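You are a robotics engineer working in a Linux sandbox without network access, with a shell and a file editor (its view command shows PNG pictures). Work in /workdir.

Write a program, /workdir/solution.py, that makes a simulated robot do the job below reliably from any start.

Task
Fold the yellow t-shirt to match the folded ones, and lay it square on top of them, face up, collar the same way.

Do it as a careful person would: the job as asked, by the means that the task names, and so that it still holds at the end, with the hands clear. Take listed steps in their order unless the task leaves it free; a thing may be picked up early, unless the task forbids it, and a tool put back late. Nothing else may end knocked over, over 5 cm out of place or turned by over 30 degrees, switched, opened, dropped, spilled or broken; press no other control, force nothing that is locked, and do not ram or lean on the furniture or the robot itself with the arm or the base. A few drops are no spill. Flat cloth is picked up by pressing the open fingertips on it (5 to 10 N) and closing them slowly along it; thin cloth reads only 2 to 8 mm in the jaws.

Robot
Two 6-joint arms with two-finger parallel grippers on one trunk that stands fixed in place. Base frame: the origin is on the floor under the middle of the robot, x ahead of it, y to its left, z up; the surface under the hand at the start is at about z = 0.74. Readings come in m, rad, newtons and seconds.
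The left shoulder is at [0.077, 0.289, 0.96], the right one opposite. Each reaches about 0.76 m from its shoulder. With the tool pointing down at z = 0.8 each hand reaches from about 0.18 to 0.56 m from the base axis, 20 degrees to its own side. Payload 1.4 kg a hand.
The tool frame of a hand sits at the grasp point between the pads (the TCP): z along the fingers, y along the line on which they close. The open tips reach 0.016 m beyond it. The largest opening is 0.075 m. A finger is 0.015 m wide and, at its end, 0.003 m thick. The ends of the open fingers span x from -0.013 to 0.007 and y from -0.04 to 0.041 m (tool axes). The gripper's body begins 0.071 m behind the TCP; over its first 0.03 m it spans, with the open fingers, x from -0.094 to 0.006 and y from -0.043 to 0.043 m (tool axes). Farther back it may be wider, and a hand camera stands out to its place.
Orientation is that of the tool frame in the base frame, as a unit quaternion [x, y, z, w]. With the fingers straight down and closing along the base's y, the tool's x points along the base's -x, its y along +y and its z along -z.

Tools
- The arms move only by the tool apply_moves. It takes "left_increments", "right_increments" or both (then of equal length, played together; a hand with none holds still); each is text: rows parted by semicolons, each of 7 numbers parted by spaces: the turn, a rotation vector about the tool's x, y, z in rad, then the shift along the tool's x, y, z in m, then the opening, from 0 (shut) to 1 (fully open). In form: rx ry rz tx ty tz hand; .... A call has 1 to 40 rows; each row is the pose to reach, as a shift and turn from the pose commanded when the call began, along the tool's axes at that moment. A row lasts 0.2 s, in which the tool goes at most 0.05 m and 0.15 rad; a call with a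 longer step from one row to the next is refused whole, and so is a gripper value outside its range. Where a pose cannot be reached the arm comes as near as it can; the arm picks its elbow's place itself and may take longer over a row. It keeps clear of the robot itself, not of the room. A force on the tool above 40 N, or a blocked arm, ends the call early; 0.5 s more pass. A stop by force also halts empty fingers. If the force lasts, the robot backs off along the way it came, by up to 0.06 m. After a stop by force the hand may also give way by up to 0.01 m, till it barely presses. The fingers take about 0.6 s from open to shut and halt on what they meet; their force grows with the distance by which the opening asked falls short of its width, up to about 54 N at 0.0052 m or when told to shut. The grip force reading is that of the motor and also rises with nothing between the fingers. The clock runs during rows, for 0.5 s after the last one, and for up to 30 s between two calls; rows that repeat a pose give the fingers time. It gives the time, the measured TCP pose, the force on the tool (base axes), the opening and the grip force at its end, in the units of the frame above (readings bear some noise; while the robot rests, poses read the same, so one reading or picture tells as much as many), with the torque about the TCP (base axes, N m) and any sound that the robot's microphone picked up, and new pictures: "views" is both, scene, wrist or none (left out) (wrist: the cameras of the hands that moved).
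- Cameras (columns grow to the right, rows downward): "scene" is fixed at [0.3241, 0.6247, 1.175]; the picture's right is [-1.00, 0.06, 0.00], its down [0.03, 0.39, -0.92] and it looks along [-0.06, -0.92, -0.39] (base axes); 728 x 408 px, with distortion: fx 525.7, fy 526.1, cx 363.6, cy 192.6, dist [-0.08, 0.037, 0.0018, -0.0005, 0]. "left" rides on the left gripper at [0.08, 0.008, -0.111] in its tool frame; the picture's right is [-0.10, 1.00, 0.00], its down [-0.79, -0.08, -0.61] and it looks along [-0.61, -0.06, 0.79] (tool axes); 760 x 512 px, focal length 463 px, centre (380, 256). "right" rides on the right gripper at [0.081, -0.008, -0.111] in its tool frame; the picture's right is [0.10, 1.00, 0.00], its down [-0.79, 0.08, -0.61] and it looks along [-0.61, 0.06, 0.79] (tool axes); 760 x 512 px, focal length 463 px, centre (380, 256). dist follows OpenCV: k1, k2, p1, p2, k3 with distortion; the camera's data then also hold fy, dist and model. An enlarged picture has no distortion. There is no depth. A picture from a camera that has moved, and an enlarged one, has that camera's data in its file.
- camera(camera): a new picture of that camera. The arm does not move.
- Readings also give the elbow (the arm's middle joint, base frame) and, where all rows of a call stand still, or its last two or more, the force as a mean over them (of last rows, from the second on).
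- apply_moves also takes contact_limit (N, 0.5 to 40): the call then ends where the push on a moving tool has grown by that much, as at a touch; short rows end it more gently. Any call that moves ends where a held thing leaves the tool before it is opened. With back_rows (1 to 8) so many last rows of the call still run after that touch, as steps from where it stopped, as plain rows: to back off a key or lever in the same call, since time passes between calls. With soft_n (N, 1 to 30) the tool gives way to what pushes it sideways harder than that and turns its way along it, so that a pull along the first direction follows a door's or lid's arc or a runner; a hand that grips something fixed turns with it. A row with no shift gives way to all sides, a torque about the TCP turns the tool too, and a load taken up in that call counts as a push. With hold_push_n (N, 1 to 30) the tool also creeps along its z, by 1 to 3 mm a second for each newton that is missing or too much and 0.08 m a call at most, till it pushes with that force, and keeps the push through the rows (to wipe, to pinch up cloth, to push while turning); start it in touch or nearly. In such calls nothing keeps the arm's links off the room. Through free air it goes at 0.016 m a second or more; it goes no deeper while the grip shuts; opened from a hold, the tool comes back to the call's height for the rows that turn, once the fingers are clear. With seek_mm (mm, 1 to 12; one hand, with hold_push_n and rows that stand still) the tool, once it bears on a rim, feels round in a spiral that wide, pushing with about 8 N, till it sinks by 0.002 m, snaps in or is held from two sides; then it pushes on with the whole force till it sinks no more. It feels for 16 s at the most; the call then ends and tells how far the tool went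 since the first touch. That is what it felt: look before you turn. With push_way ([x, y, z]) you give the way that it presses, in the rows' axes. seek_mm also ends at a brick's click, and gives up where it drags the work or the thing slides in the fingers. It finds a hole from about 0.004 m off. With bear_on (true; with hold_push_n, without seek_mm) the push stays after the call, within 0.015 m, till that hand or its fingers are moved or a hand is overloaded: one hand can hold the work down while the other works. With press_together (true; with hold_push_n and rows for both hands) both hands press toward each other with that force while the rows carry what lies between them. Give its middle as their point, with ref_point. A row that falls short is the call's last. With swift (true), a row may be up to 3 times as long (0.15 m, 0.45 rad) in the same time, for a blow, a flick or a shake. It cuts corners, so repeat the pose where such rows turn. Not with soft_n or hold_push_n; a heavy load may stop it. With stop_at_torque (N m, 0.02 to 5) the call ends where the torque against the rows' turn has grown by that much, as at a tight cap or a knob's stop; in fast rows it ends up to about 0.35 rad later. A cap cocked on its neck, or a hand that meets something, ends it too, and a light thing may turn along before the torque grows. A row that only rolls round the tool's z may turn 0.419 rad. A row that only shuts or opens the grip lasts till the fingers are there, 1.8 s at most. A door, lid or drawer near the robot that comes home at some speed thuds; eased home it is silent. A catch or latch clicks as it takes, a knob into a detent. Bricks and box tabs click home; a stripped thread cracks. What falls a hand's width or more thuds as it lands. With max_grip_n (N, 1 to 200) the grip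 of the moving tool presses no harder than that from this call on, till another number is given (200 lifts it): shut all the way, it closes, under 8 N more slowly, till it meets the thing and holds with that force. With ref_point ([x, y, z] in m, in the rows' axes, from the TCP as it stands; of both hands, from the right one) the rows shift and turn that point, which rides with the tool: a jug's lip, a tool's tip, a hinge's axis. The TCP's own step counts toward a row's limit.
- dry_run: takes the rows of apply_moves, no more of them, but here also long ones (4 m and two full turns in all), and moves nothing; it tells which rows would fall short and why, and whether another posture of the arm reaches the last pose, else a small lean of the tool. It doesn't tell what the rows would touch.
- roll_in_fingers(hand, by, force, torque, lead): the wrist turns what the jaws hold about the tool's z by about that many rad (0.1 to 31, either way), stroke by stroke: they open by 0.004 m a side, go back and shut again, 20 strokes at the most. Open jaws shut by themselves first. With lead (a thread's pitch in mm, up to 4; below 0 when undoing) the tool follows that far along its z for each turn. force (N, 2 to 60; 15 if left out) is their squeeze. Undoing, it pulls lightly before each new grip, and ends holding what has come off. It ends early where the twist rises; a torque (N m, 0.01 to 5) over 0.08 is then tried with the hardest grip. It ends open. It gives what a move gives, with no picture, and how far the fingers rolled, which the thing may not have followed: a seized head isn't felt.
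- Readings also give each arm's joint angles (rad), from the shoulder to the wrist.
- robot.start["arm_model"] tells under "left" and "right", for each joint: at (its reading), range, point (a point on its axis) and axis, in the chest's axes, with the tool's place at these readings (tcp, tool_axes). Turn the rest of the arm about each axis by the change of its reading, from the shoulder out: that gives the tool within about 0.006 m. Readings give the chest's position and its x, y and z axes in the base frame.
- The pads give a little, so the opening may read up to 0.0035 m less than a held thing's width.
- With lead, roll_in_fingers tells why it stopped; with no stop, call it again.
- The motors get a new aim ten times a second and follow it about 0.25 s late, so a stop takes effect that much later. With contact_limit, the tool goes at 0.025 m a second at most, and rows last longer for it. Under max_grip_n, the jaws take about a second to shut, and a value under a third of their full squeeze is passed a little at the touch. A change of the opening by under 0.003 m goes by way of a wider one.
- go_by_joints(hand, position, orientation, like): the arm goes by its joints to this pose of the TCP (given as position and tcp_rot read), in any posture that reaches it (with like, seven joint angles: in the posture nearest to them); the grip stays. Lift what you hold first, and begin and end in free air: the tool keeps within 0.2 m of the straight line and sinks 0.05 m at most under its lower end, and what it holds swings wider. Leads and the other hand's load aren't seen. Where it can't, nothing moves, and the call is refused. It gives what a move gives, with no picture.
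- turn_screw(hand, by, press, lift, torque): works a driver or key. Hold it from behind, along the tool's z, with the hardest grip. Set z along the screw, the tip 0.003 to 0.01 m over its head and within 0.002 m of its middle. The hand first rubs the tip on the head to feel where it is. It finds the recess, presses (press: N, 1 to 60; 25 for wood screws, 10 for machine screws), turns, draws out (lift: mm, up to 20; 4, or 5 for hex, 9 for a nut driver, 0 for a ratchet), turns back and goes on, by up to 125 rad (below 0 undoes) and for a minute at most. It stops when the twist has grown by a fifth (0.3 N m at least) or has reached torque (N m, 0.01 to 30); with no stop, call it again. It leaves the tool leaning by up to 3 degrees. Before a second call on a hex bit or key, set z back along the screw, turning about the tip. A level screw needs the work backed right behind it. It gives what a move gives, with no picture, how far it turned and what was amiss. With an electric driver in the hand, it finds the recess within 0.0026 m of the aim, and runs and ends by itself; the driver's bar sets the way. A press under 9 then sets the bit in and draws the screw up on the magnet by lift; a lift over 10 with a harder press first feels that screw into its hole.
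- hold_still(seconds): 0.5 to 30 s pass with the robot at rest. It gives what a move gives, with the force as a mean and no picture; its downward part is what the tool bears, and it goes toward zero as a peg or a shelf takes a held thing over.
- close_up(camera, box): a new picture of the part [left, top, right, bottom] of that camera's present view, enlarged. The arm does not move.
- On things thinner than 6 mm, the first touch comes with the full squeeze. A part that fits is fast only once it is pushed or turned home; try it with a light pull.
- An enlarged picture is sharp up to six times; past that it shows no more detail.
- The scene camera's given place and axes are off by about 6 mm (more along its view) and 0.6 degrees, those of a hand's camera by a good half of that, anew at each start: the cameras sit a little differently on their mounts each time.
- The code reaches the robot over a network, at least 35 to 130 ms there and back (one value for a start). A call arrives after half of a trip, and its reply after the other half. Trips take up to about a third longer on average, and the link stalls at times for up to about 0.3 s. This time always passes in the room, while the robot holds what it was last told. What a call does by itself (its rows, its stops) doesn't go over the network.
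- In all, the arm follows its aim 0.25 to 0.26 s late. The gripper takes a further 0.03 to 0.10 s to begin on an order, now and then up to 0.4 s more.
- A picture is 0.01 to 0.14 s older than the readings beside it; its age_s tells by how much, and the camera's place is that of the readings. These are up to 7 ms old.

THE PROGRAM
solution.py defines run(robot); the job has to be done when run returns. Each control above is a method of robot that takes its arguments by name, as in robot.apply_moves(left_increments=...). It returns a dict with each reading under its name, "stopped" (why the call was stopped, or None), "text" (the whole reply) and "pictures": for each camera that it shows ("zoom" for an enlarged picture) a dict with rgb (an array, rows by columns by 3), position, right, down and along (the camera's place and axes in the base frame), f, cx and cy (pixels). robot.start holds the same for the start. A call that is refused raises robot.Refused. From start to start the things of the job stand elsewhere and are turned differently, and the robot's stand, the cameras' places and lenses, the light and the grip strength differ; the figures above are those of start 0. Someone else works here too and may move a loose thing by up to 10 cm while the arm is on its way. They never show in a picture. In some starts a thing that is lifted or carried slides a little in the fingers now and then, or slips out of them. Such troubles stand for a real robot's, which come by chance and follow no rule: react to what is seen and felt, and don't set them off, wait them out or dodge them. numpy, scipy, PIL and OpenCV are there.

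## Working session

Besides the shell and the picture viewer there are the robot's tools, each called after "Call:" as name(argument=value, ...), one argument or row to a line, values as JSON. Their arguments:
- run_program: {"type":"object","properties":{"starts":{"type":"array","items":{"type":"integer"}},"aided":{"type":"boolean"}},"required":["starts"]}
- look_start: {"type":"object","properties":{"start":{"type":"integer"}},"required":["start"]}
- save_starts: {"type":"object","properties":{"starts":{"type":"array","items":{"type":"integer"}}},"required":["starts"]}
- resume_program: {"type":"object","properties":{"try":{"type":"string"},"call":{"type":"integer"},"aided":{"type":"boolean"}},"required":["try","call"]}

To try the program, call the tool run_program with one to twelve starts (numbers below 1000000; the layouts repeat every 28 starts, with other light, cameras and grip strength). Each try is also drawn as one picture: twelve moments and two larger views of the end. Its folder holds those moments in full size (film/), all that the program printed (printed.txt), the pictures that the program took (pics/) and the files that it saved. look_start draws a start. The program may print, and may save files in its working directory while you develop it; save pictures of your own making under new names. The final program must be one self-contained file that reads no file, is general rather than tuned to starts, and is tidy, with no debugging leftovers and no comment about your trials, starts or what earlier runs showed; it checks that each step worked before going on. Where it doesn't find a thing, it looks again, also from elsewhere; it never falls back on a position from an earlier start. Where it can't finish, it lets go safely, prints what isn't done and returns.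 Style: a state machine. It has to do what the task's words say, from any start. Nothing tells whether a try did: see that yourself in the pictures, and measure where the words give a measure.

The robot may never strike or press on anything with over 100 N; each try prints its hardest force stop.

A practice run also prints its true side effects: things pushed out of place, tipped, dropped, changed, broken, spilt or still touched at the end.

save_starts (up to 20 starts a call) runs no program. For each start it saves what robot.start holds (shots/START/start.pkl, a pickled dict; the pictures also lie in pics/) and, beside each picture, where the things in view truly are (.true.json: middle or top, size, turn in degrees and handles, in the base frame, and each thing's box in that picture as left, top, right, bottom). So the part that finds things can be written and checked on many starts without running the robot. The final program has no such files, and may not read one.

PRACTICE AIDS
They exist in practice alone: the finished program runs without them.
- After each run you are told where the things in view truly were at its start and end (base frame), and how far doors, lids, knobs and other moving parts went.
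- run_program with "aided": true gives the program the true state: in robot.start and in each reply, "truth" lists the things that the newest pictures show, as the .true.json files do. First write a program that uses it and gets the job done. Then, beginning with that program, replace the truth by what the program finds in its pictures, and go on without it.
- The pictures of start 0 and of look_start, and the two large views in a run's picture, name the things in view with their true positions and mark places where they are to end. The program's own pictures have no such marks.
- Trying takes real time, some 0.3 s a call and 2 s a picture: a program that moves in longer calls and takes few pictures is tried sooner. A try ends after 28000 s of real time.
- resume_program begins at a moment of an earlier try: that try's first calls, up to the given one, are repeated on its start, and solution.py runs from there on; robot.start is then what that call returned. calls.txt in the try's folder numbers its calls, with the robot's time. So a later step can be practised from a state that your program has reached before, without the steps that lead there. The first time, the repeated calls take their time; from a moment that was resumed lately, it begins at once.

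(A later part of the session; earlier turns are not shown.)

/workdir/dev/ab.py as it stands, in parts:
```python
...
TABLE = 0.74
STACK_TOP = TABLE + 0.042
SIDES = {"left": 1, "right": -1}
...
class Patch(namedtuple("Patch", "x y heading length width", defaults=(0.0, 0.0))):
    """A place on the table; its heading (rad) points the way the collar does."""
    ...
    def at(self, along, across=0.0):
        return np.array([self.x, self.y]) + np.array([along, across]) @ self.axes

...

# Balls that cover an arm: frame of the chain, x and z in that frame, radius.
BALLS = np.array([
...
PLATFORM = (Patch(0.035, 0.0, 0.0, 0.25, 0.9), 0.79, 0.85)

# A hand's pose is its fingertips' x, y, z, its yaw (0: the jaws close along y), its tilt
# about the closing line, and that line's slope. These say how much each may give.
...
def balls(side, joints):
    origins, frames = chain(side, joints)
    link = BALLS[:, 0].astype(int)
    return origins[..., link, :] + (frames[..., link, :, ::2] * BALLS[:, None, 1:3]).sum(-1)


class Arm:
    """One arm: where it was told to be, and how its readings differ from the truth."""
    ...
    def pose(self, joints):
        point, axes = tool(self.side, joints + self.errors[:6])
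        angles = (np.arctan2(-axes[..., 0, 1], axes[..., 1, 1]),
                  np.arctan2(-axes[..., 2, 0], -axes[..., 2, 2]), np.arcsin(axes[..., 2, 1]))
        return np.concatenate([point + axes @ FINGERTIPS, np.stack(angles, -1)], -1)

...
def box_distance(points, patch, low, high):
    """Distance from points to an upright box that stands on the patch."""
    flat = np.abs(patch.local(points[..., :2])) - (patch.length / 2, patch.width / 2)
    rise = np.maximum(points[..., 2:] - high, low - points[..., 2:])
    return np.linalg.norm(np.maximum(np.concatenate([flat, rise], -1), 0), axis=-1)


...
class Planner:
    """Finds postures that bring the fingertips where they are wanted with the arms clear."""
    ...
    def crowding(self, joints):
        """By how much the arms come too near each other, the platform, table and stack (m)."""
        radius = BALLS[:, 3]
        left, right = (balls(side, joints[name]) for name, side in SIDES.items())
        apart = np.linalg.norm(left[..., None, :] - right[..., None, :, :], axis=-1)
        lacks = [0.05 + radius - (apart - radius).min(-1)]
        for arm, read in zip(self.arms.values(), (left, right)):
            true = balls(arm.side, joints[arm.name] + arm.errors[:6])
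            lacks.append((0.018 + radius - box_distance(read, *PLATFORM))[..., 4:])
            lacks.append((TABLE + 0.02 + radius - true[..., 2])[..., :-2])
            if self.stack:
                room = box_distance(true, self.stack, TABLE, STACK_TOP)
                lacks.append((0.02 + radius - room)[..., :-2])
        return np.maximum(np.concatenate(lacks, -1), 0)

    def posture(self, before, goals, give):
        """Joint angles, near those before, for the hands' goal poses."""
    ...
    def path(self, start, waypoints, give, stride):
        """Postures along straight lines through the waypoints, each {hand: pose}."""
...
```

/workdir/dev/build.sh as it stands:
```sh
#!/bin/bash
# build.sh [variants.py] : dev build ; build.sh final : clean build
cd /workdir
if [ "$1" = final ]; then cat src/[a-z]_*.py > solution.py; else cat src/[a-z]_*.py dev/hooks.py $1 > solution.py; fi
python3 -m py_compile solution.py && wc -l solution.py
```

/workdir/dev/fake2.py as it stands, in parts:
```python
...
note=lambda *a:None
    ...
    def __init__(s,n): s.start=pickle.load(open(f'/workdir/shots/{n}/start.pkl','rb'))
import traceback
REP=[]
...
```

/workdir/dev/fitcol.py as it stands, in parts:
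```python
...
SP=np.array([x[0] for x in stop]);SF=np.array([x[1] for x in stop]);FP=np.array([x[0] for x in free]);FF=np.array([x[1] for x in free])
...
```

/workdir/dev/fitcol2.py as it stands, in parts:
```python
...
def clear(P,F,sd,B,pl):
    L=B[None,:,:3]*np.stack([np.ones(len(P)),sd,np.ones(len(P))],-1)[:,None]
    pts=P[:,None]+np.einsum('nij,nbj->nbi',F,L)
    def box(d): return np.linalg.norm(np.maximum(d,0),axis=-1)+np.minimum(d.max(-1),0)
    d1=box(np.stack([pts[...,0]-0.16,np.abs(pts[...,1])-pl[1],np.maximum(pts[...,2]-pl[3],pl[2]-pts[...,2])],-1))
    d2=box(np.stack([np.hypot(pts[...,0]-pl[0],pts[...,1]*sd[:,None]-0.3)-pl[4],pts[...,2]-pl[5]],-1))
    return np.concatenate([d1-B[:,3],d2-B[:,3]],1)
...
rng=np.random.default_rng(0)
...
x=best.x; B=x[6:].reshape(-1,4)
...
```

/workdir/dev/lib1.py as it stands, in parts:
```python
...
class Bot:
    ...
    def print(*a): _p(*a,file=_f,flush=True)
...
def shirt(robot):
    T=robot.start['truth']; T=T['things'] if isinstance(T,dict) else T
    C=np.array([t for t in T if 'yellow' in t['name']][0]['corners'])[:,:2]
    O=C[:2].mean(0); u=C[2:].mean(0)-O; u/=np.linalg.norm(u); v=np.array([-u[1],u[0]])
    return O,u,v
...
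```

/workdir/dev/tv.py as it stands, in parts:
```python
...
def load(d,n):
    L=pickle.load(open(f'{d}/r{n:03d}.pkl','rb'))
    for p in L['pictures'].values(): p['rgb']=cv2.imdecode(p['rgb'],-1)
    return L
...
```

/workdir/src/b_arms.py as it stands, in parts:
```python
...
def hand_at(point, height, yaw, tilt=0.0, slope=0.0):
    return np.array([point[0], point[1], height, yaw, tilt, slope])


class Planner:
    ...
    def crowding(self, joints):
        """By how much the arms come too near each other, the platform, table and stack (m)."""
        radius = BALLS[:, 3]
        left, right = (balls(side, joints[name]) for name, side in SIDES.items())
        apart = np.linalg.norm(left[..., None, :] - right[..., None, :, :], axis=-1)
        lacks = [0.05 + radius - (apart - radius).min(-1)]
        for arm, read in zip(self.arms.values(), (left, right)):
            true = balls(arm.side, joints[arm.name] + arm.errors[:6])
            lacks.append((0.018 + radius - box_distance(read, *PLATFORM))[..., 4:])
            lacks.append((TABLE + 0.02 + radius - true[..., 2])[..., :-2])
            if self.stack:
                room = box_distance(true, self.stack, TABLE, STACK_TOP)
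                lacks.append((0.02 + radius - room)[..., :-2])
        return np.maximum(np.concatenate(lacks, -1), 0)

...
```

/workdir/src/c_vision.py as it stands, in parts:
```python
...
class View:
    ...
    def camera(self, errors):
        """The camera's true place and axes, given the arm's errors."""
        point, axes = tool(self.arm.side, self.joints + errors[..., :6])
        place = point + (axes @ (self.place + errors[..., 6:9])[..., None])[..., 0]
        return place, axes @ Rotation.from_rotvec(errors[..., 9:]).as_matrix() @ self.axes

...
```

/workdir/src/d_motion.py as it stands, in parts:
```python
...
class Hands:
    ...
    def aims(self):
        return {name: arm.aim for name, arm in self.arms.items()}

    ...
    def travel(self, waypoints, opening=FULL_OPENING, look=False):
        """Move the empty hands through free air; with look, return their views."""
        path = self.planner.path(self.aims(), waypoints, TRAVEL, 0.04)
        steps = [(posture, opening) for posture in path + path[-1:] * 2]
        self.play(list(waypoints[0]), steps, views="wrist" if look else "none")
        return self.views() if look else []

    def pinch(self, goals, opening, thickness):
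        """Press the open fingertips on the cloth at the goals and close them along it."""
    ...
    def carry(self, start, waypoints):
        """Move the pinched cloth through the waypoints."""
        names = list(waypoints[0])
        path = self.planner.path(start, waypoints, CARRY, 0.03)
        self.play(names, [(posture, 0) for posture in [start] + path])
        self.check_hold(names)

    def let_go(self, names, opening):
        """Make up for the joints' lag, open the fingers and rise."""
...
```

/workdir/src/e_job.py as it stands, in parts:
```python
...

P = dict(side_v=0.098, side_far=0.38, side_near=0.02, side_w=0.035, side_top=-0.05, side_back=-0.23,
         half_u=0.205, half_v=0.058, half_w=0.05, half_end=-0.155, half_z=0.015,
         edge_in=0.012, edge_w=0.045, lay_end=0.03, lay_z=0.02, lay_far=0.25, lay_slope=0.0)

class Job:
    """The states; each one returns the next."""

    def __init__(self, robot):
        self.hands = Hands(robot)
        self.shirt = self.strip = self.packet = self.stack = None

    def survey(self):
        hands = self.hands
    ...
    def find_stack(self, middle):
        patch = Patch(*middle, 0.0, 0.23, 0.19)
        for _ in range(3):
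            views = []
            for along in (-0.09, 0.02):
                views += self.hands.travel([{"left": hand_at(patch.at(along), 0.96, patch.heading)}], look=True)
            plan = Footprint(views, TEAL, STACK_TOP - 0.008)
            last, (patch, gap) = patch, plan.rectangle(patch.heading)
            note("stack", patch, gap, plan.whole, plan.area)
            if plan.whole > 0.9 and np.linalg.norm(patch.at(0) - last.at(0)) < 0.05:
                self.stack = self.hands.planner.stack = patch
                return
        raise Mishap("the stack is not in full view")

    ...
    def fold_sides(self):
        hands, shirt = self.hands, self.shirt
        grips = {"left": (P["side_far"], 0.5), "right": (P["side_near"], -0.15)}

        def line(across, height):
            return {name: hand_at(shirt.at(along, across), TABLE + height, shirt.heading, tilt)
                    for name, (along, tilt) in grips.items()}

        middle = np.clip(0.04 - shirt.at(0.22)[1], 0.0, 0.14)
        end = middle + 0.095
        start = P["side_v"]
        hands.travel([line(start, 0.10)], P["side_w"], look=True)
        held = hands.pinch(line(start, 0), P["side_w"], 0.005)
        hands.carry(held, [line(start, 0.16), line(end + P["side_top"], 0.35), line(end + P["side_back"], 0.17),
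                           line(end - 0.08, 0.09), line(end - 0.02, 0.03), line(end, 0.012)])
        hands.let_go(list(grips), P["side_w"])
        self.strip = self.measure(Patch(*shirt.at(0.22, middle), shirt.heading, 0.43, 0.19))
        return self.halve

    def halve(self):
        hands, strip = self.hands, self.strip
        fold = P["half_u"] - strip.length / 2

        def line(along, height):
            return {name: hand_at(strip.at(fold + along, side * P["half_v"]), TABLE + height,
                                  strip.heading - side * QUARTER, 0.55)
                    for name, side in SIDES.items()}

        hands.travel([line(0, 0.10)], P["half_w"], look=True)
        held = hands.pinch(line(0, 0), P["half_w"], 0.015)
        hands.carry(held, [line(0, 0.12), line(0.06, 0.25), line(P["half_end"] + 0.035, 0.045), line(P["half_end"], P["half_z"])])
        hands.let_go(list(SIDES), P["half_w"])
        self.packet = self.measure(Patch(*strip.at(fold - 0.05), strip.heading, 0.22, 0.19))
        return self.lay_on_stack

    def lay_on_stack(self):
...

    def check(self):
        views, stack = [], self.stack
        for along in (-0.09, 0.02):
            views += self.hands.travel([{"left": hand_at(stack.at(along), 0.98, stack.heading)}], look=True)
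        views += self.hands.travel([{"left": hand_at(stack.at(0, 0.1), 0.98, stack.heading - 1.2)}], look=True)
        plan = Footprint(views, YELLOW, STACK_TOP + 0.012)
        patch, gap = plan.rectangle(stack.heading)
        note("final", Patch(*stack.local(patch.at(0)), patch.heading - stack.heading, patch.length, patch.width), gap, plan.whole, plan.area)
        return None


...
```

View /workdir/dev/m.png

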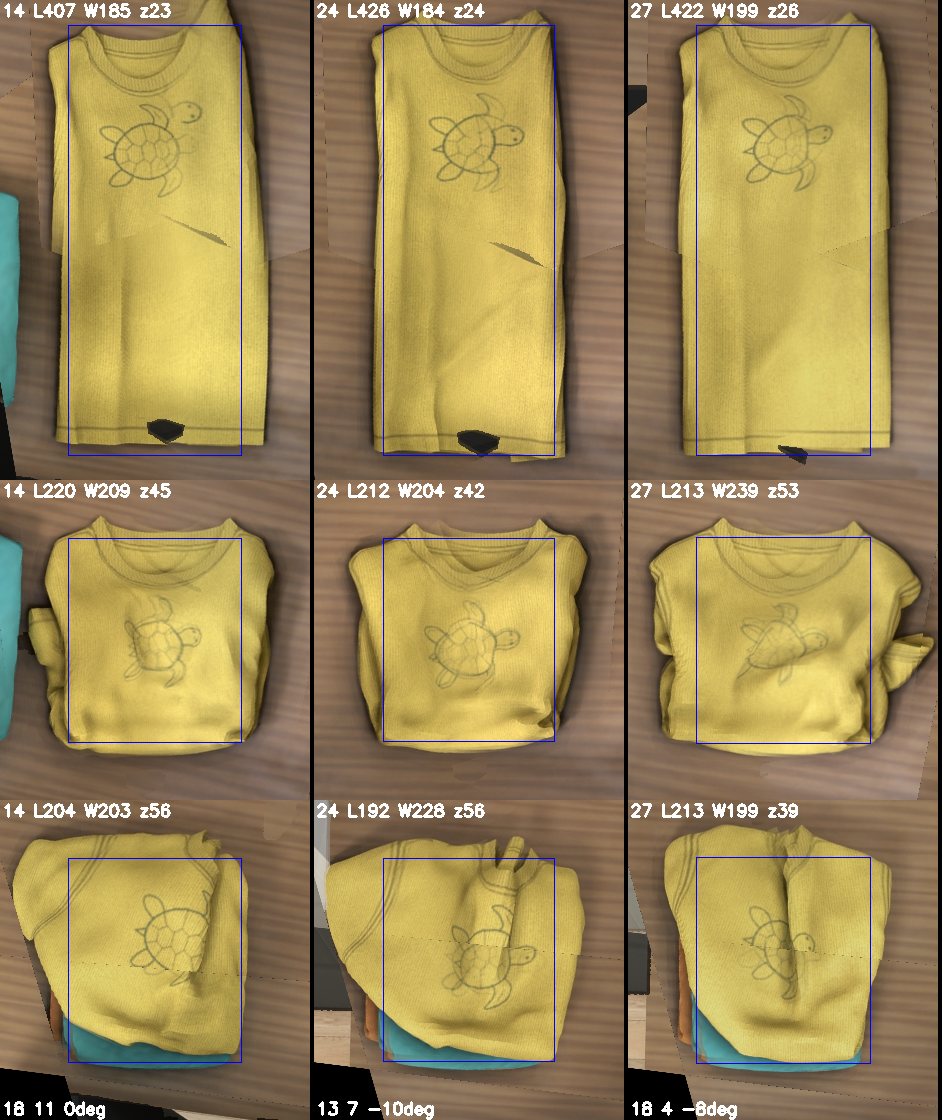

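View /workdir/runs/008_start27/film.png

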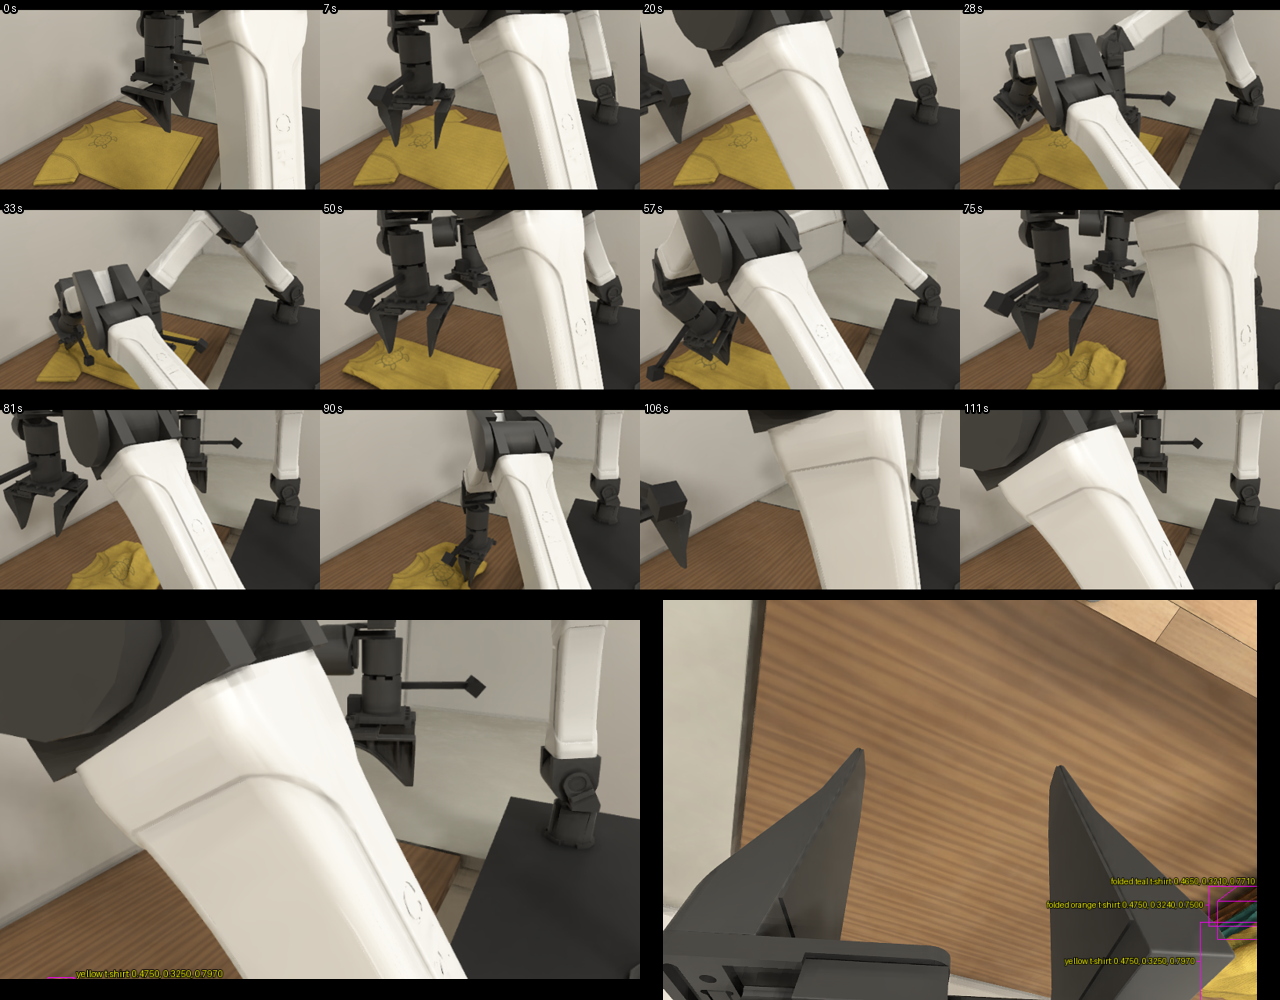

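```bash
cd /workdir; cat > dev/fitcol3.py <<'E'
exec(open('dev/fitcol2.py').read().split("pl0=")[0])
def mk(x):
    S=x[4:4+16].reshape(-1,4); C=x[20:].reshape(-1,3)
    B=np.vstack([S,S*(1,-1,1,1),np.column_stack([C[:,0],0*C[:,0],C[:,1],C[:,2]])])
    return B,np.array([0.06,x[0],x[1],x[2],x[3],1.0])
x0=np.r_[0.44,0.795,0.855,0.06, np.array([(-0.08,0.04,-0.068,0.025),(0,0.036,0.004,0.013),(-0.01,0.04,-0.052,0.025),(-0.02,0.03,-0.09,0.03)]).ravel(),np.array([(0.083,-0.121,0.02),(-0.044,-0.125,0.045)]).ravel()]
best=None; rng=np.random.default_rng(1)
def res(x):
    B,pl=mk(x)
    a=clear(SP,SF,ss,B,pl).min(1)-0.002; b=np.minimum(clear(FP,FF,fs,B,pl).min(1),0)
    return np.r_[a,b*1.5,(x-x0)*0.15]
for k in range(10):
    r=least_squares(res,x0+rng.normal(size=len(x0))*0.007*(k>0),loss='soft_l1',f_scale=0.003,max_nfev=60)
    print(k,r.cost)
    if best is None or r.cost<best.cost: best=r
B,pl=mk(best.x); print(pl);print(B)
c=clear(SP,SF,ss,B,pl); print('stop',np.percentile(c.min(1),[1,5,25,50,75,95,99,100]),np.bincount(c.argmin(1)))
print('free',np.percentile(clear(FP,FF,fs,B,pl).min(1),[0,1,5,25]))
E
python3 dev/fitcol3.py | tail -16
```

```text
7 0.0007500136960808217
8 0.0009617587425654917
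9 0.0009617587423557287
[0.06  0.433 0.8   0.857 0.062 1.   ]
[[-0.087  0.047 -0.06   0.019]
 [ 0.002  0.037  0.008  0.01 ]
 [-0.001  0.044 -0.031  0.014]
 [-0.001  0.054 -0.058  0.013]
 [-0.087 -0.047 -0.06   0.019]
 [ 0.002 -0.037  0.008  0.01 ]
 [-0.001 -0.044 -0.031  0.014]
 [-0.001 -0.054 -0.058  0.013]
 [ 0.081  0.    -0.126  0.023]
 [-0.044 -0.    -0.125  0.045]]
stop [-0.004 -0.001  0.001  0.002  0.003  0.006  0.008  0.01 ] [ 0 69 54 30 19 60 37 31 48  0  0  0  0  1  1  0  0  2 50]
free [-0.009 -0.001  0.002  0.012]
```

```bash
cd /workdir; python3 - <<'E'
import re
s=open('src/b_arms.py').read()
a=s.index('# Balls that cover an arm'); b=s.index("# A hand's pose is")
s=s[:a]+'''# Balls that cover an arm: frame of the chain, place in that frame, radius. The fingers are last.
BALLS = np.array([
    (1, 0, 0, 0.066, 0.035), (1, 0, 0, 0.132, 0.035), (1, 0, 0, 0.198, 0.035), (2, 0, 0, 0, 0.05),
    (2, 0.04, 0, 0.047, 0.035), (2, 0.09, 0, 0.05, 0.035), (2, 0.14, 0, 0.054, 0.035),
    (2, 0.19, 0, 0.057, 0.035), (3, 0, 0, 0, 0.04), (3, 0, 0, -0.074, 0.04),
    (3, 0.045, 0, -0.074, 0.04), (6, -0.044, 0, -0.125, 0.04), (6, -0.044, 0, -0.08, 0.035),
    (6, 0.04, 0, -0.115, 0.01), (6, 0.081, 0, -0.126, 0.023),
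    (6, -0.087, 0.047, -0.06, 0.019), (6, -0.087, -0.047, -0.06, 0.019),
    (6, 0, 0.054, -0.058, 0.014), (6, 0, -0.054, -0.058, 0.014),
    (6, 0, 0.044, -0.031, 0.014), (6, 0, -0.044, -0.031, 0.014),
    (6, 0, 0.037, 0.008, 0.01), (6, 0, -0.037, 0.008, 0.01)])
# The robot's platform and arm mounts, each with its lowest and highest point. The platform
# counts as higher than it is, since a pressing hand is aimed below where it stands.
BODY = ((Patch(0.035, 0.0, 0.0, 0.25, 0.87), 0.80, 0.885),
        (Patch(0.06, 0.3, 0.0, 0.124, 0.11), 0.85, 1.0),
        (Patch(0.06, -0.3, 0.0, 0.124, 0.11), 0.85, 1.0))

'''+s[b:]
s=s.replace("(frames[..., link, :, ::2] * BALLS[:, None, 1:3]).sum(-1)","(frames[..., link, :, :] * BALLS[:, None, 1:4]).sum(-1)")
s=s.replace("radius = BALLS[:, 3]","radius = BALLS[:, 4]")
s=s.replace("""            lacks.append((0.018 + radius - box_distance(read, *PLATFORM))[..., 4:])
            lacks.append((TABLE + 0.02 + radius - true[..., 2])[..., :-2])""","""            room = np.min([box_distance(read, *part) for part in BODY], axis=0)
            lacks.append((0.01 + radius - room)[..., 8:])
            lacks.append((TABLE + 0.015 + radius - true[..., 2])[..., :-4])""")
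s=s.replace("lacks.append((0.02 + radius - room)[..., :-2])","lacks.append((0.015 + radius - room)[..., :-4])")
open('src/b_arms.py','w').write(s)
E
cat src/a_geometry.py src/b_arms.py > dev/ab.py; cat > /tmp/p.py <<'E'
import sys; sys.path.insert(0,'dev')
from ab import *
import pickle,re
np.set_printoptions(precision=3,suppress=True,linewidth=200)
r=BALLS[:,4]; bl=[];fr=[]
for S in (1,3):
    for q,cp,ca,t in pickle.load(open(f'runs/009_start{S}/probe.pkl','rb')):
        B={n:balls(SIDES[n],q[n]) for n in SIDES}
        D=np.linalg.norm(B['left'][:,None]-B['right'][None],axis=-1)-r-r[:,None]
        if 'other arm' in t: bl.append((round(D.min(),3),np.unravel_index(D.argmin(),D.shape),re.search(r'short by[^;]*',t).group(0)))
        elif 'every' in t: fr.append(D.min())
for x in sorted(bl)[::-1][:25]: print(x[0],int(x[1][0]),int(x[1][1]),x[2])
print(np.sort(fr)[:20])
E
python3 /tmp/p.py
```

```text
0.035 3 10 short by 0.012 m and 0.035 rad
0.034 3 15 short by 0.004 m and 0.017 rad
0.034 3 10 short by 0.007 m and 0.017 rad
0.032 3 10 short by 0.005 m and 0.0 rad
0.026 5 10 short by 0.005 m and 0.017 rad
0.023 3 10 short by 0.012 m and 0.017 rad
0.023 2 17 short by 0.008 m and 0.017 rad
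0.019 3 10 short by 0.004 m and 0.0 rad
0.017 3 10 short by 0.01 m and 0.017 rad
0.015 14 10 short by 0.076 m and 0.105 rad
0.014 6 10 short by 0.02 m and 0.017 rad
0.013 5 10 short by 0.009 m and 0.017 rad
0.012 4 10 short by 0.035 m and 0.087 rad
0.011 5 10 short by 0.005 m and 0.017 rad
0.01 14 15 short by 0.129 m and 0.017 rad
0.01 3 10 short by 0.012 m and 0.017 rad
0.009 3 10 short by 0.014 m and 0.017 rad
0.009 3 10 short by 0.013 m and 0.035 rad
0.009 3 10 short by 0.01 m and 0.035 rad
0.008 14 16 short by 0.004 m and 0.017 rad
0.007 7 10 short by 0.012 m and 0.052 rad
0.007 5 10 short by 0.012 m and 0.035 rad
0.007 5 8 short by 0.009 m and 0.017 rad
0.007 3 10 short by 0.01 m and 0.035 rad
0.007 3 8 short by 0.011 m and 0.017 rad
[-0.037 -0.028 -0.027 -0.027 -0.025 -0.024 -0.024 -0.022 -0.021 -0.021 -0.021 -0.021 -0.02  -0.02  -0.02  -0.02  -0.019 -0.019 -0.019 -0.019]
```

```bash
cd /workdir; python3 - <<'E'
s=open('src/b_arms.py').read()
s=s.replace("lacks = [0.05 + radius","lacks = [0.04 + radius")
open('src/b_arms.py','w').write(s)
s=open('src/e_job.py').read()
a=s.index('P = dict('); b=s.index('class Job')
s=s[:a]+'''P = dict(side_v=0.08, side_far=0.38, side_near=0.025, side_w=0.035, top_far=-0.01, top_near=0.005,
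         half_u=0.205, half_v=0.06, half_w=0.05, half_end=-0.155, half_z=0.015, half_top=0.20,
         edge_in=0.008, edge_w=0.04, lay_end=0.015, lay_z=0.02, lay_far=0.25, lay_slope=0.0,
         slide_h=0.04, slide_over=0.0, slide_g=0.0, way="slide")


'''+s[b:]
s=s.replace('''        def line(across, height):
            return {name: hand_at(shirt.at(along, across), TABLE + height, shirt.heading, tilt)
                    for name, (along, tilt) in grips.items()}
''','''        def line(across, height, skew=0):
            return {name: hand_at(shirt.at(along, across + skew * top), TABLE + height, shirt.heading, tilt)
                    for name, (along, tilt, top) in grips.items()}
''')
s=s.replace('''{"left": (P["side_far"], 0.5), "right": (P["side_near"], -0.15)}''','''{"left": (P["side_far"], 0.5, P["top_far"]), "right": (P["side_near"], -0.25, P["top_near"])}''')
s=s.replace('''line(end + P["side_top"], 0.35), line(end + P["side_back"], 0.17),''','''line(end, 0.35, 1), line(end - 0.18, 0.17, 1),''')
s=s.replace("end = middle + 0.095","end = middle + 0.08")
s=s.replace("line(0.06, 0.25)",'line(0.06, P["half_top"])')
s=s.replace("        return self.lay_on_stack\n","        return self.slide if P['way'] == 'slide' else self.lay_on_stack\n")
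s=s.replace("plan.whole > 0.9 and","plan.whole > 0.8 and")
s=s.replace('''    def check(self):''','''    def slide(self):
        hands, packet, stack = self.hands, self.packet, self.stack
        hands.travel([{"right": hand_at((stack.x - 0.12, -0.1), 0.95, 1.1, 0.35)}])
        grip = packet.width / 2 - P["edge_in"]

        def edge(patch, across, height):
            return {"left": hand_at(patch.at(P["slide_g"], across), height, patch.heading)}

        hands.travel([edge(packet, grip, TABLE + 0.10)], P["edge_w"], look=True)
        held = hands.pinch(edge(packet, grip, TABLE), P["edge_w"], 0.03)
        high = STACK_TOP + P["slide_h"]
        for leg in ([edge(packet, grip + 0.02, TABLE + 0.04), edge(stack, -0.12, high)], [edge(stack, -0.03, high)],
                    [edge(stack, 0.04, high), edge(stack, grip + P["slide_over"], STACK_TOP + 0.015)]):
            hands.carry(held, leg)
            held = hands.aims()
            hands.robot.camera(camera="right")
        hands.let_go(["left"], P["edge_w"])
        hands.robot.camera(camera="right")
        return self.check

    def check(self):''')
open('src/e_job.py','w').write(s)
E
cat > dev/v1.py <<'E'
def variant(s):
    k=s//28
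    P.update([dict(side_v=0.08,top_far=-0.01,top_near=0.005),dict(side_v=0.085,top_far=-0.025,top_near=-0.01),dict(side_v=0.075,top_far=0.0,top_near=0.015)][k%3])
    P.update([dict(half_top=0.185),dict(half_top=0.205),dict(half_top=0.25),dict(half_top=0.205,half_v=0.045)][k//3])
    P.update([dict(slide_h=0.02),dict(slide_h=0.05),dict(slide_h=0.09),dict(way='hang')][(k+k//4)%4])
    note(P)
E
dev/build.sh dev/v1.py; python3 dev/fake2.py 19 0 11 15 2>&1 | tail -8
```

```text
703 solution.py
Traceback (most recent call last):
  File "/workdir/dev/fake2.py", line 38, in <module>
    run(R(n))
    ~~~^^^^^^
  File "<string>", line 643, in run
  File "<string>", line 624, in slide
AttributeError: 'R' object has no attribute 'camera'
```

```bash
cd /workdir; sed -i 's/^import traceback/R.camera=lambda s,**k:None\nimport traceback/' dev/fake2.py; python3 dev/fake2.py 19 0 11 15 16 2>&1 | tail -8
```

```text
19 21s rows 224 fold_sides/carry c0 p0 a33 j10
0 15s rows 228 
11 12s rows 222 
15 10s rows 227 
16 9s rows 231 
```

```bash
cd /workdir; cat src/a_geometry.py src/b_arms.py > dev/ab.py; cat > dev/feas.py <<'E'
import sys; sys.path.insert(0,'dev')
from ab import *
import pickle
np.set_printoptions(precision=3,suppress=True,linewidth=200)
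TR=pickle.load(open('dev/truth.pkl','rb'))
GIVE=np.array([0.001,0.001,0.001,0.3,0.4,0.4])
for n in range(28):
    sh,S=Patch(*TR[n][0]),Patch(*TR[n][1]); S=Patch(*S.at(-0.007),S.heading,0.215,0.18)
    st=pickle.load(open(f'shots/{n}/start.pkl','rb')); arms={k:Arm(k,st) for k in SIDES}; pl=Planner(arms); pl.stack=S
    def line(p,al,z,v=0.06): return {k:hand_at(p.at(al,s*v),z,p.heading-s*np.pi/2,0.55) for k,s in SIDES.items()}
    q0=pl.path({k:a.aim for k,a in arms.items()},[line(Patch(0.42,0.05,0),0,0.96)],GIVE,0.05)[-1]
    out=[]
    for off in (0,0.03,0.06,0.09,0.12,0.15):
        T=Patch(*S.at(0,-off),S.heading); q=q0; res=[]
        for g in (line(T,0.10,STACK_TOP+0.2),line(T,0,STACK_TOP+0.11),line(T,-0.09,STACK_TOP+0.015)):
            q=pl.path(q,[g],GIVE,0.05)[-1]; q=pl.posture(q,g,GIVE)
            e=[arms[k].pose(q[k])-g[k] for k in g]
            res.append((max(np.linalg.norm(x[:3]) for x in e)*1000,pl.crowding(q).max()*1000,np.degrees(np.abs(e[1][3:]).max()),np.degrees(np.abs(e[0][3:]).max())))
        res=np.array(res); out.append('%d: p%.0f/%.0f c%.0f a%.0f/%.0f'%(off*100,res[0,0],res[2,0],res[:,1].max(),res[:,2].max(),res[:,3].max()))
        if res[:,0].max()<3 and res[:,1].max()<4: break
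    print(n,np.round([S.x,S.y,np.degrees(S.heading)],2),' | '.join(out),flush=True)
E
nohup python3 dev/feas.py > dev/feas.txt 2>&1 &
```

```text
(no output)
```

Call:
run_program(
  starts=[19,47,75,103,131,159,187,215,243,271,299,327],
  aided=true,
)

```text
start 19: the program ran to its end; ended at 40 s after 11 calls; force stops 0; side effects: none; picture: runs/010_start19/film.png
truly, at the start (base frame, m): yellow t-shirt middle [0.482, -0.042, 0.742]; folded teal t-shirt middle [0.419, 0.356, 0.771], turned -80.0 degrees; folded orange t-shirt middle [0.43, 0.368, 0.75], turned -83.0 degrees
truly, at the end (base frame, m): yellow t-shirt middle [0.467, 0.048, 0.748]; folded teal t-shirt middle [0.419, 0.356, 0.771], turned -80.0 degrees; folded orange t-shirt middle [0.43, 0.368, 0.75], turned -83.0 degrees
EXC 415, in play
    self.call(names, rows[first:first + 40], options if first + 40 >= len(rows) else {})
    ~~~~~~~~~^^^^^^^^^^^^^^^^^^^^^^^^^^^^^^^^^^^^^^^^^^^^^^^^^^^^^^^^^^^^^^^^^^^^^^^^^^^
  File "solution.py", line 440, in call
    raise Mishap(trouble)
<run_path>.Mishap: a pose was out of reach

start 47: the program ran to its end; ended at 40 s after 11 calls; force stops 0; side effects: none; picture: runs/010_start47/film.png
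truly, at the start (base frame, m): yellow t-shirt middle [0.482, -0.042, 0.742]; folded teal t-shirt middle [0.419, 0.356, 0.771], turned -80.0 degrees; folded orange t-shirt middle [0.43, 0.368, 0.75], turned -83.0 degrees
truly, at the end (base frame, m): yellow t-shirt middle [0.472, 0.043, 0.748]; folded teal t-shirt middle [0.419, 0.356, 0.771], turned -80.0 degrees; folded orange t-shirt middle [0.43, 0.368, 0.75], turned -83.0 degrees
EXC 415, in play
    self.call(names, rows[first:first + 40], options if first + 40 >= len(rows) else {})
    ~~~~~~~~~^^^^^^^^^^^^^^^^^^^^^^^^^^^^^^^^^^^^^^^^^^^^^^^^^^^^^^^^^^^^^^^^^^^^^^^^^^^
  File "solution.py", line 440, in call
    raise Mishap(trouble)
<run_path>.Mishap: a pose was out of reach

start 75: the program ran to its end; ended at 96 s after 35 calls; force stops 0; side effects: none; picture: runs/010_start75/film.png
truly, at the start (base frame, m): yellow t-shirt middle [0.482, -0.042, 0.742]; folded teal t-shirt middle [0.419, 0.356, 0.771], turned -80.0 degrees; folded orange t-shirt middle [0.43, 0.368, 0.75], turned -83.0 degrees
truly, at the end (base frame, m): yellow t-shirt middle [0.402, 0.351, 0.797]; folded teal t-shirt middle [0.419, 0.356, 0.771], turned -80.0 degrees; folded orange t-shirt middle [0.43, 0.368, 0.75], turned -83.0 degrees

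start 103: the program ran to its end; ended at 42 s after 11 calls; force stops 0; side effects: none; picture: runs/010_start103/film.png
truly, at the start (base frame, m): yellow t-shirt middle [0.482, -0.042, 0.742]; folded teal t-shirt middle [0.419, 0.356, 0.771], turned -80.0 degrees; folded orange t-shirt middle [0.43, 0.368, 0.75], turned -83.0 degrees
truly, at the end (base frame, m): yellow t-shirt middle [0.469, 0.046, 0.749]; folded teal t-shirt middle [0.419, 0.356, 0.771], turned -80.0 degrees; folded orange t-shirt middle [0.43, 0.368, 0.75], turned -83.0 degrees
EXC 415, in play
    self.call(names, rows[first:first + 40], options if first + 40 >= len(rows) else {})
    ~~~~~~~~~^^^^^^^^^^^^^^^^^^^^^^^^^^^^^^^^^^^^^^^^^^^^^^^^^^^^^^^^^^^^^^^^^^^^^^^^^^^
  File "solution.py", line 440, in call
    raise Mishap(trouble)
<run_path>.Mishap: a pose was out of reach

start 131: the program ran to its end; ended at 43 s after 11 calls; force stops 0; side effects: none; picture: runs/010_start131/film.png
truly, at the start (base frame, m): yellow t-shirt middle [0.482, -0.042, 0.742]; folded teal t-shirt middle [0.419, 0.356, 0.771], turned -80.0 degrees; folded orange t-shirt middle [0.43, 0.368, 0.75], turned -83.0 degrees
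truly, at the end (base frame, m): yellow t-shirt middle [0.472, 0.046, 0.747]; folded teal t-shirt middle [0.419, 0.356, 0.771], turned -80.0 degrees; folded orange t-shirt middle [0.43, 0.368, 0.75], turned -83.0 degrees
EXC 415, in play
    self.call(names, rows[first:first + 40], options if first + 40 >= len(rows) else {})
    ~~~~~~~~~^^^^^^^^^^^^^^^^^^^^^^^^^^^^^^^^^^^^^^^^^^^^^^^^^^^^^^^^^^^^^^^^^^^^^^^^^^^
  File "solution.py", line 440, in call
    raise Mishap(trouble)
<run_path>.Mishap: a pose was out of reach

start 159: the program ran to its end; ended at 105 s after 35 calls; force stops 0; side effects: none; picture: runs/010_start159/film.png
truly, at the start (base frame, m): yellow t-shirt middle [0.482, -0.042, 0.742]; folded teal t-shirt middle [0.419, 0.356, 0.771], turned -80.0 degrees; folded orange t-shirt middle [0.43, 0.368, 0.75], turned -83.0 degrees
truly, at the end (base frame, m): yellow t-shirt middle [0.434, 0.295, 0.785]; folded teal t-shirt middle [0.419, 0.368, 0.771], turned -82.0 degrees; folded orange t-shirt middle [0.43, 0.37, 0.75], turned -83.0 degrees

start 187: the program ran to its end; ended at 40 s after 11 calls; force stops 0; side effects: none; picture: runs/010_start187/film.png
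truly, at the start (base frame, m): yellow t-shirt middle [0.482, -0.042, 0.742]; folded teal t-shirt middle [0.419, 0.357, 0.771], turned -80.0 degrees; folded orange t-shirt middle [0.43, 0.369, 0.75], turned -83.0 degrees
truly, at the end (base frame, m): yellow t-shirt middle [0.468, 0.047, 0.749]; folded teal t-shirt middle [0.419, 0.357, 0.771], turned -80.0 degrees; folded orange t-shirt middle [0.43, 0.369, 0.75], turned -83.0 degrees
EXC 415, in play
    self.call(names, rows[first:first + 40], options if first + 40 >= len(rows) else {})
    ~~~~~~~~~^^^^^^^^^^^^^^^^^^^^^^^^^^^^^^^^^^^^^^^^^^^^^^^^^^^^^^^^^^^^^^^^^^^^^^^^^^^
  File "solution.py", line 440, in call
    raise Mishap(trouble)
<run_path>.Mishap: a pose was out of reach

start 215: the program ran to its end; ended at 103 s after 35 calls; force stops 0; side effects: none; picture: runs/010_start215/film.png
truly, at the start (base frame, m): yellow t-shirt middle [0.482, -0.042, 0.742]; folded teal t-shirt middle [0.419, 0.356, 0.771], turned -80.0 degrees; folded orange t-shirt middle [0.43, 0.368, 0.75], turned -83.0 degrees
truly, at the end (base frame, m): yellow t-shirt middle [0.409, 0.297, 0.781]; folded teal t-shirt middle [0.421, 0.391, 0.771], turned -92.0 degrees; folded orange t-shirt middle [0.43, 0.377, 0.75], turned -88.0 degrees

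start 243: the program ran to its end; ended at 107 s after 35 calls; force stops 0; side effects: none; picture: runs/010_start243/film.png
truly, at the start (base frame, m): yellow t-shirt middle [0.482, -0.042, 0.742]; folded teal t-shirt middle [0.419, 0.356, 0.771], turned -80.0 degrees; folded orange t-shirt middle [0.43, 0.368, 0.75], turned -83.0 degrees
truly, at the end (base frame, m): yellow t-shirt middle [0.416, 0.292, 0.782]; folded teal t-shirt middle [0.419, 0.356, 0.771], turned -80.0 degrees; folded orange t-shirt middle [0.43, 0.368, 0.75], turned -83.0 degrees

start 271: the program ran to its end; ended at 106 s after 29 calls; force stops 0; side effects: none; picture: runs/010_start271/film.png
truly, at the start (base frame, m): yellow t-shirt middle [0.482, -0.042, 0.742]; folded teal t-shirt middle [0.419, 0.356, 0.771], turned -80.0 degrees; folded orange t-shirt middle [0.43, 0.368, 0.75], turned -83.0 degrees
truly, at the end (base frame, m): yellow t-shirt middle [0.403, 0.365, 0.798]; folded teal t-shirt middle [0.419, 0.356, 0.771], turned -80.0 degrees; folded orange t-shirt middle [0.43, 0.368, 0.75], turned -83.0 degrees

start 299: the program ran to its end; ended at 39 s after 11 calls; force stops 0; side effects: none; picture: runs/010_start299/film.png
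truly, at the start (base frame, m): yellow t-shirt middle [0.482, -0.042, 0.742]; folded teal t-shirt middle [0.419, 0.356, 0.771], turned -80.0 degrees; folded orange t-shirt middle [0.43, 0.368, 0.75], turned -83.0 degrees
truly, at the end (base frame, m): yellow t-shirt middle [0.472, 0.044, 0.748]; folded teal t-shirt middle [0.419, 0.356, 0.771], turned -80.0 degrees; folded orange t-shirt middle [0.43, 0.368, 0.75], turned -83.0 degrees
EXC 415, in play
    self.call(names, rows[first:first + 40], options if first + 40 >= len(rows) else {})
    ~~~~~~~~~^^^^^^^^^^^^^^^^^^^^^^^^^^^^^^^^^^^^^^^^^^^^^^^^^^^^^^^^^^^^^^^^^^^^^^^^^^^
  File "solution.py", line 440, in call
    raise Mishap(trouble)
<run_path>.Mishap: a pose was out of reach

start 327: the program ran to its end; ended at 42 s after 11 calls; force stops 0; side effects: none; picture: runs/010_start327/film.png
truly, at the start (base frame, m): yellow t-shirt middle [0.482, -0.042, 0.742]; folded teal t-shirt middle [0.419, 0.356, 0.771], turned -80.0 degrees; folded orange t-shirt middle [0.43, 0.368, 0.75], turned -83.0 degrees
truly, at the end (base frame, m): yellow t-shirt middle [0.467, 0.049, 0.748]; folded teal t-shirt middle [0.419, 0.356, 0.771], turned -80.0 degrees; folded orange t-shirt middle [0.43, 0.368, 0.75], turned -83.0 degrees
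EXC 415, in play
    self.call(names, rows[first:first + 40], options if first + 40 >= len(rows) else {})
    ~~~~~~~~~^^^^^^^^^^^^^^^^^^^^^^^^^^^^^^^^^^^^^^^^^^^^^^^^^^^^^^^^^^^^^^^^^^^^^^^^^^^
  File "solution.py", line 440, in call
    raise Mishap(trouble)
<run_path>.Mishap: a pose was out of reach
```

```bash
cd /workdir; cat dev/feas.txt; for s in 19 47 103 131 187; do grep -E "TEXT|tip" runs/010_start$s/out.txt | tail -4; done; python3 dev/tv.py 010 75 159 215 243 271
```

```text
0 [0.31 0.39 5.  ] 0: p0/0 c0 a35/26
1 [ 0.3   0.42 -2.  ] 0: p0/0 c2 a40/22
2 [ 0.36  0.41 16.  ] 0: p5/0 c0 a69/13 | 3: p0/0 c0 a67/10
3 [ 0.45  0.39 11.  ] 0: p26/0 c0 a80/21 | 3: p7/0 c0 a69/20 | 6: p0/0 c0 a73/17
4 [0.45 0.33 3.  ] 0: p0/0 c0 a42/21
5 [0.33 0.35 4.  ] 0: p0/0 c0 a28/30
6 [ 0.4   0.42 -5.  ] 0: p0/0 c0 a56/17
7 [  0.34   0.4  -17.  ] 0: p0/0 c0 a34/28
8 [0.38 0.43 7.  ] 0: p12/0 c0 a74/16 | 3: p0/0 c0 a51/14
9 [ 0.33  0.4  19.  ] 0: p0/0 c0 a68/16
10 [ 0.28  0.37 14.  ] 0: p0/1 c2 a32/67
11 [  0.38   0.3  -10.  ] 0: p0/0 c0 a24/27
12 [ 0.39  0.34 13.  ] 0: p0/0 c0 a44/11
13 [ 0.45  0.35 -3.  ] 0: p0/0 c0 a45/22
14 [0.34 0.25 7.  ] 0: p0/0 c0 a18/13
15 [ 0.32  0.39 23.  ] 0: p0/0 c0 a72/22
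16 [0.28 0.43 2.  ] 0: p0/4 c12 a42/25 | 3: p0/2 c6 a44/33 | 6: p0/1 c3 a65/65
17 [ 0.45  0.42 -8.  ] 0: p14/0 c0 a90/24 | 3: p0/0 c0 a52/22
18 [ 0.38  0.33 16.  ] 0: p0/0 c0 a44/8
19 [ 0.41  0.35 10.  ] 0: p0/0 c0 a50/13
20 [ 0.42  0.39 21.  ] 0: p35/0 c0 a90/19 | 3: p18/0 c0 a77/16 | 6: p3/0 c0 a90/15
21 [ 0.34  0.39 13.  ] 0: p0/0 c0 a45/15
22 [ 0.33  0.4  16.  ] 0: p0/0 c0 a66/14
23 [0.29 0.37 2.  ] 0: p0/0 c1 a43/47
24 [0.47 0.34 1.  ] 0: p0/0 c0 a58/24
25 [ 0.38  0.33 -2.  ] 0: p0/0 c0 a31/23
26 [ 0.33  0.41 -7.  ] 0: p0/0 c0 a39/23
27 [0.46 0.32 1.  ] 0: p0/0 c0 a41/22
   r tip [0.246 0.089 0.758] ang [  7. -12.   3.] F [-6.  -9.   0.9] w 0.0036 gf 38
   TEXT right hand out of reach, approached as far as the arm can: row 6 (row 6: the arm would meet the other arm; short by 0.014 m and 0.0 rad)
   l tip [0.6   0.137 0.827] ang [ 7. 25.  2.] F [-2.2 -0.1 -2.1] w 0.0350 gf 0
   r tip [0.247 0.093 0.812] ang [  6. -11.   4.] F [ 0.2 -0.5 -3.6] w 0.0355 gf 0
   r tip [0.249 0.089 0.758] ang [  7. -11.   3.] F [-5.3 -9.8  1.5] w 0.0030 gf 53
   TEXT right hand out of reach, approached as far as the arm can: row 6 (row 6: the arm would meet the other arm; short by 0.011 m and 0.0 rad)
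   l tip [0.6   0.135 0.825] ang [ 7. 25.  2.] F [ 2.5  0.1 -2.2] w 0.0348 gf 0
   r tip [0.25  0.095 0.819] ang [  6. -10.   5.] F [-0.8 -1.5 -3. ] w 0.0350 gf 0
   r tip [0.248 0.087 0.757] ang [  7. -12.   2.] F [-4.9 -7.6  1.3] w 0.0035 gf 18
   TEXT right hand out of reach, approached as far as the arm can: row 6 (row 6: the arm would meet the other arm; short by 0.005 m and 0.0 rad)
   l tip [0.603 0.139 0.832] ang [ 7. 25.  2.] F [-0.9 -0.1 -2.6] w 0.0348 gf 0
   r tip [0.247 0.093 0.82 ] ang [  6. -11.   3.] F [ 4.1  4.3 -2.5] w 0.0349 gf 0
   r tip [0.251 0.089 0.756] ang [  7. -12.   1.] F [-4.8 -8.7  1.6] w 0.0038 gf 16
   TEXT right hand out of reach, approached as far as the arm can: row 6 (row 6: the arm would meet the other arm; short by 0.004 m and 0.0 rad)
   l tip [0.598 0.137 0.825] ang [ 7. 25.  2.] F [-3.8  0.9 -3.2] w 0.0348 gf 0
   r tip [0.249 0.093 0.825] ang [  6. -12.   3.] F [-0.5 -2.  -3. ] w 0.0348 gf 0
   r tip [0.251 0.086 0.757] ang [  7. -11.   3.] F [-4.9 -9.2  0.7] w 0.0027 gf 53
   TEXT right hand out of reach, approached as far as the arm can: row 6 (row 6: the arm would meet the other arm; short by 0.022 m and 0.0 rad)
   l tip [0.603 0.136 0.83 ] ang [ 7. 25.  2.] F [ 0.5  0.  -1.8] w 0.0343 gf 0
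   r tip [0.248 0.092 0.806] ang [  6. -11.   4.] F [-0.2 -0.4 -3.3] w 0.0350 gf 0
```

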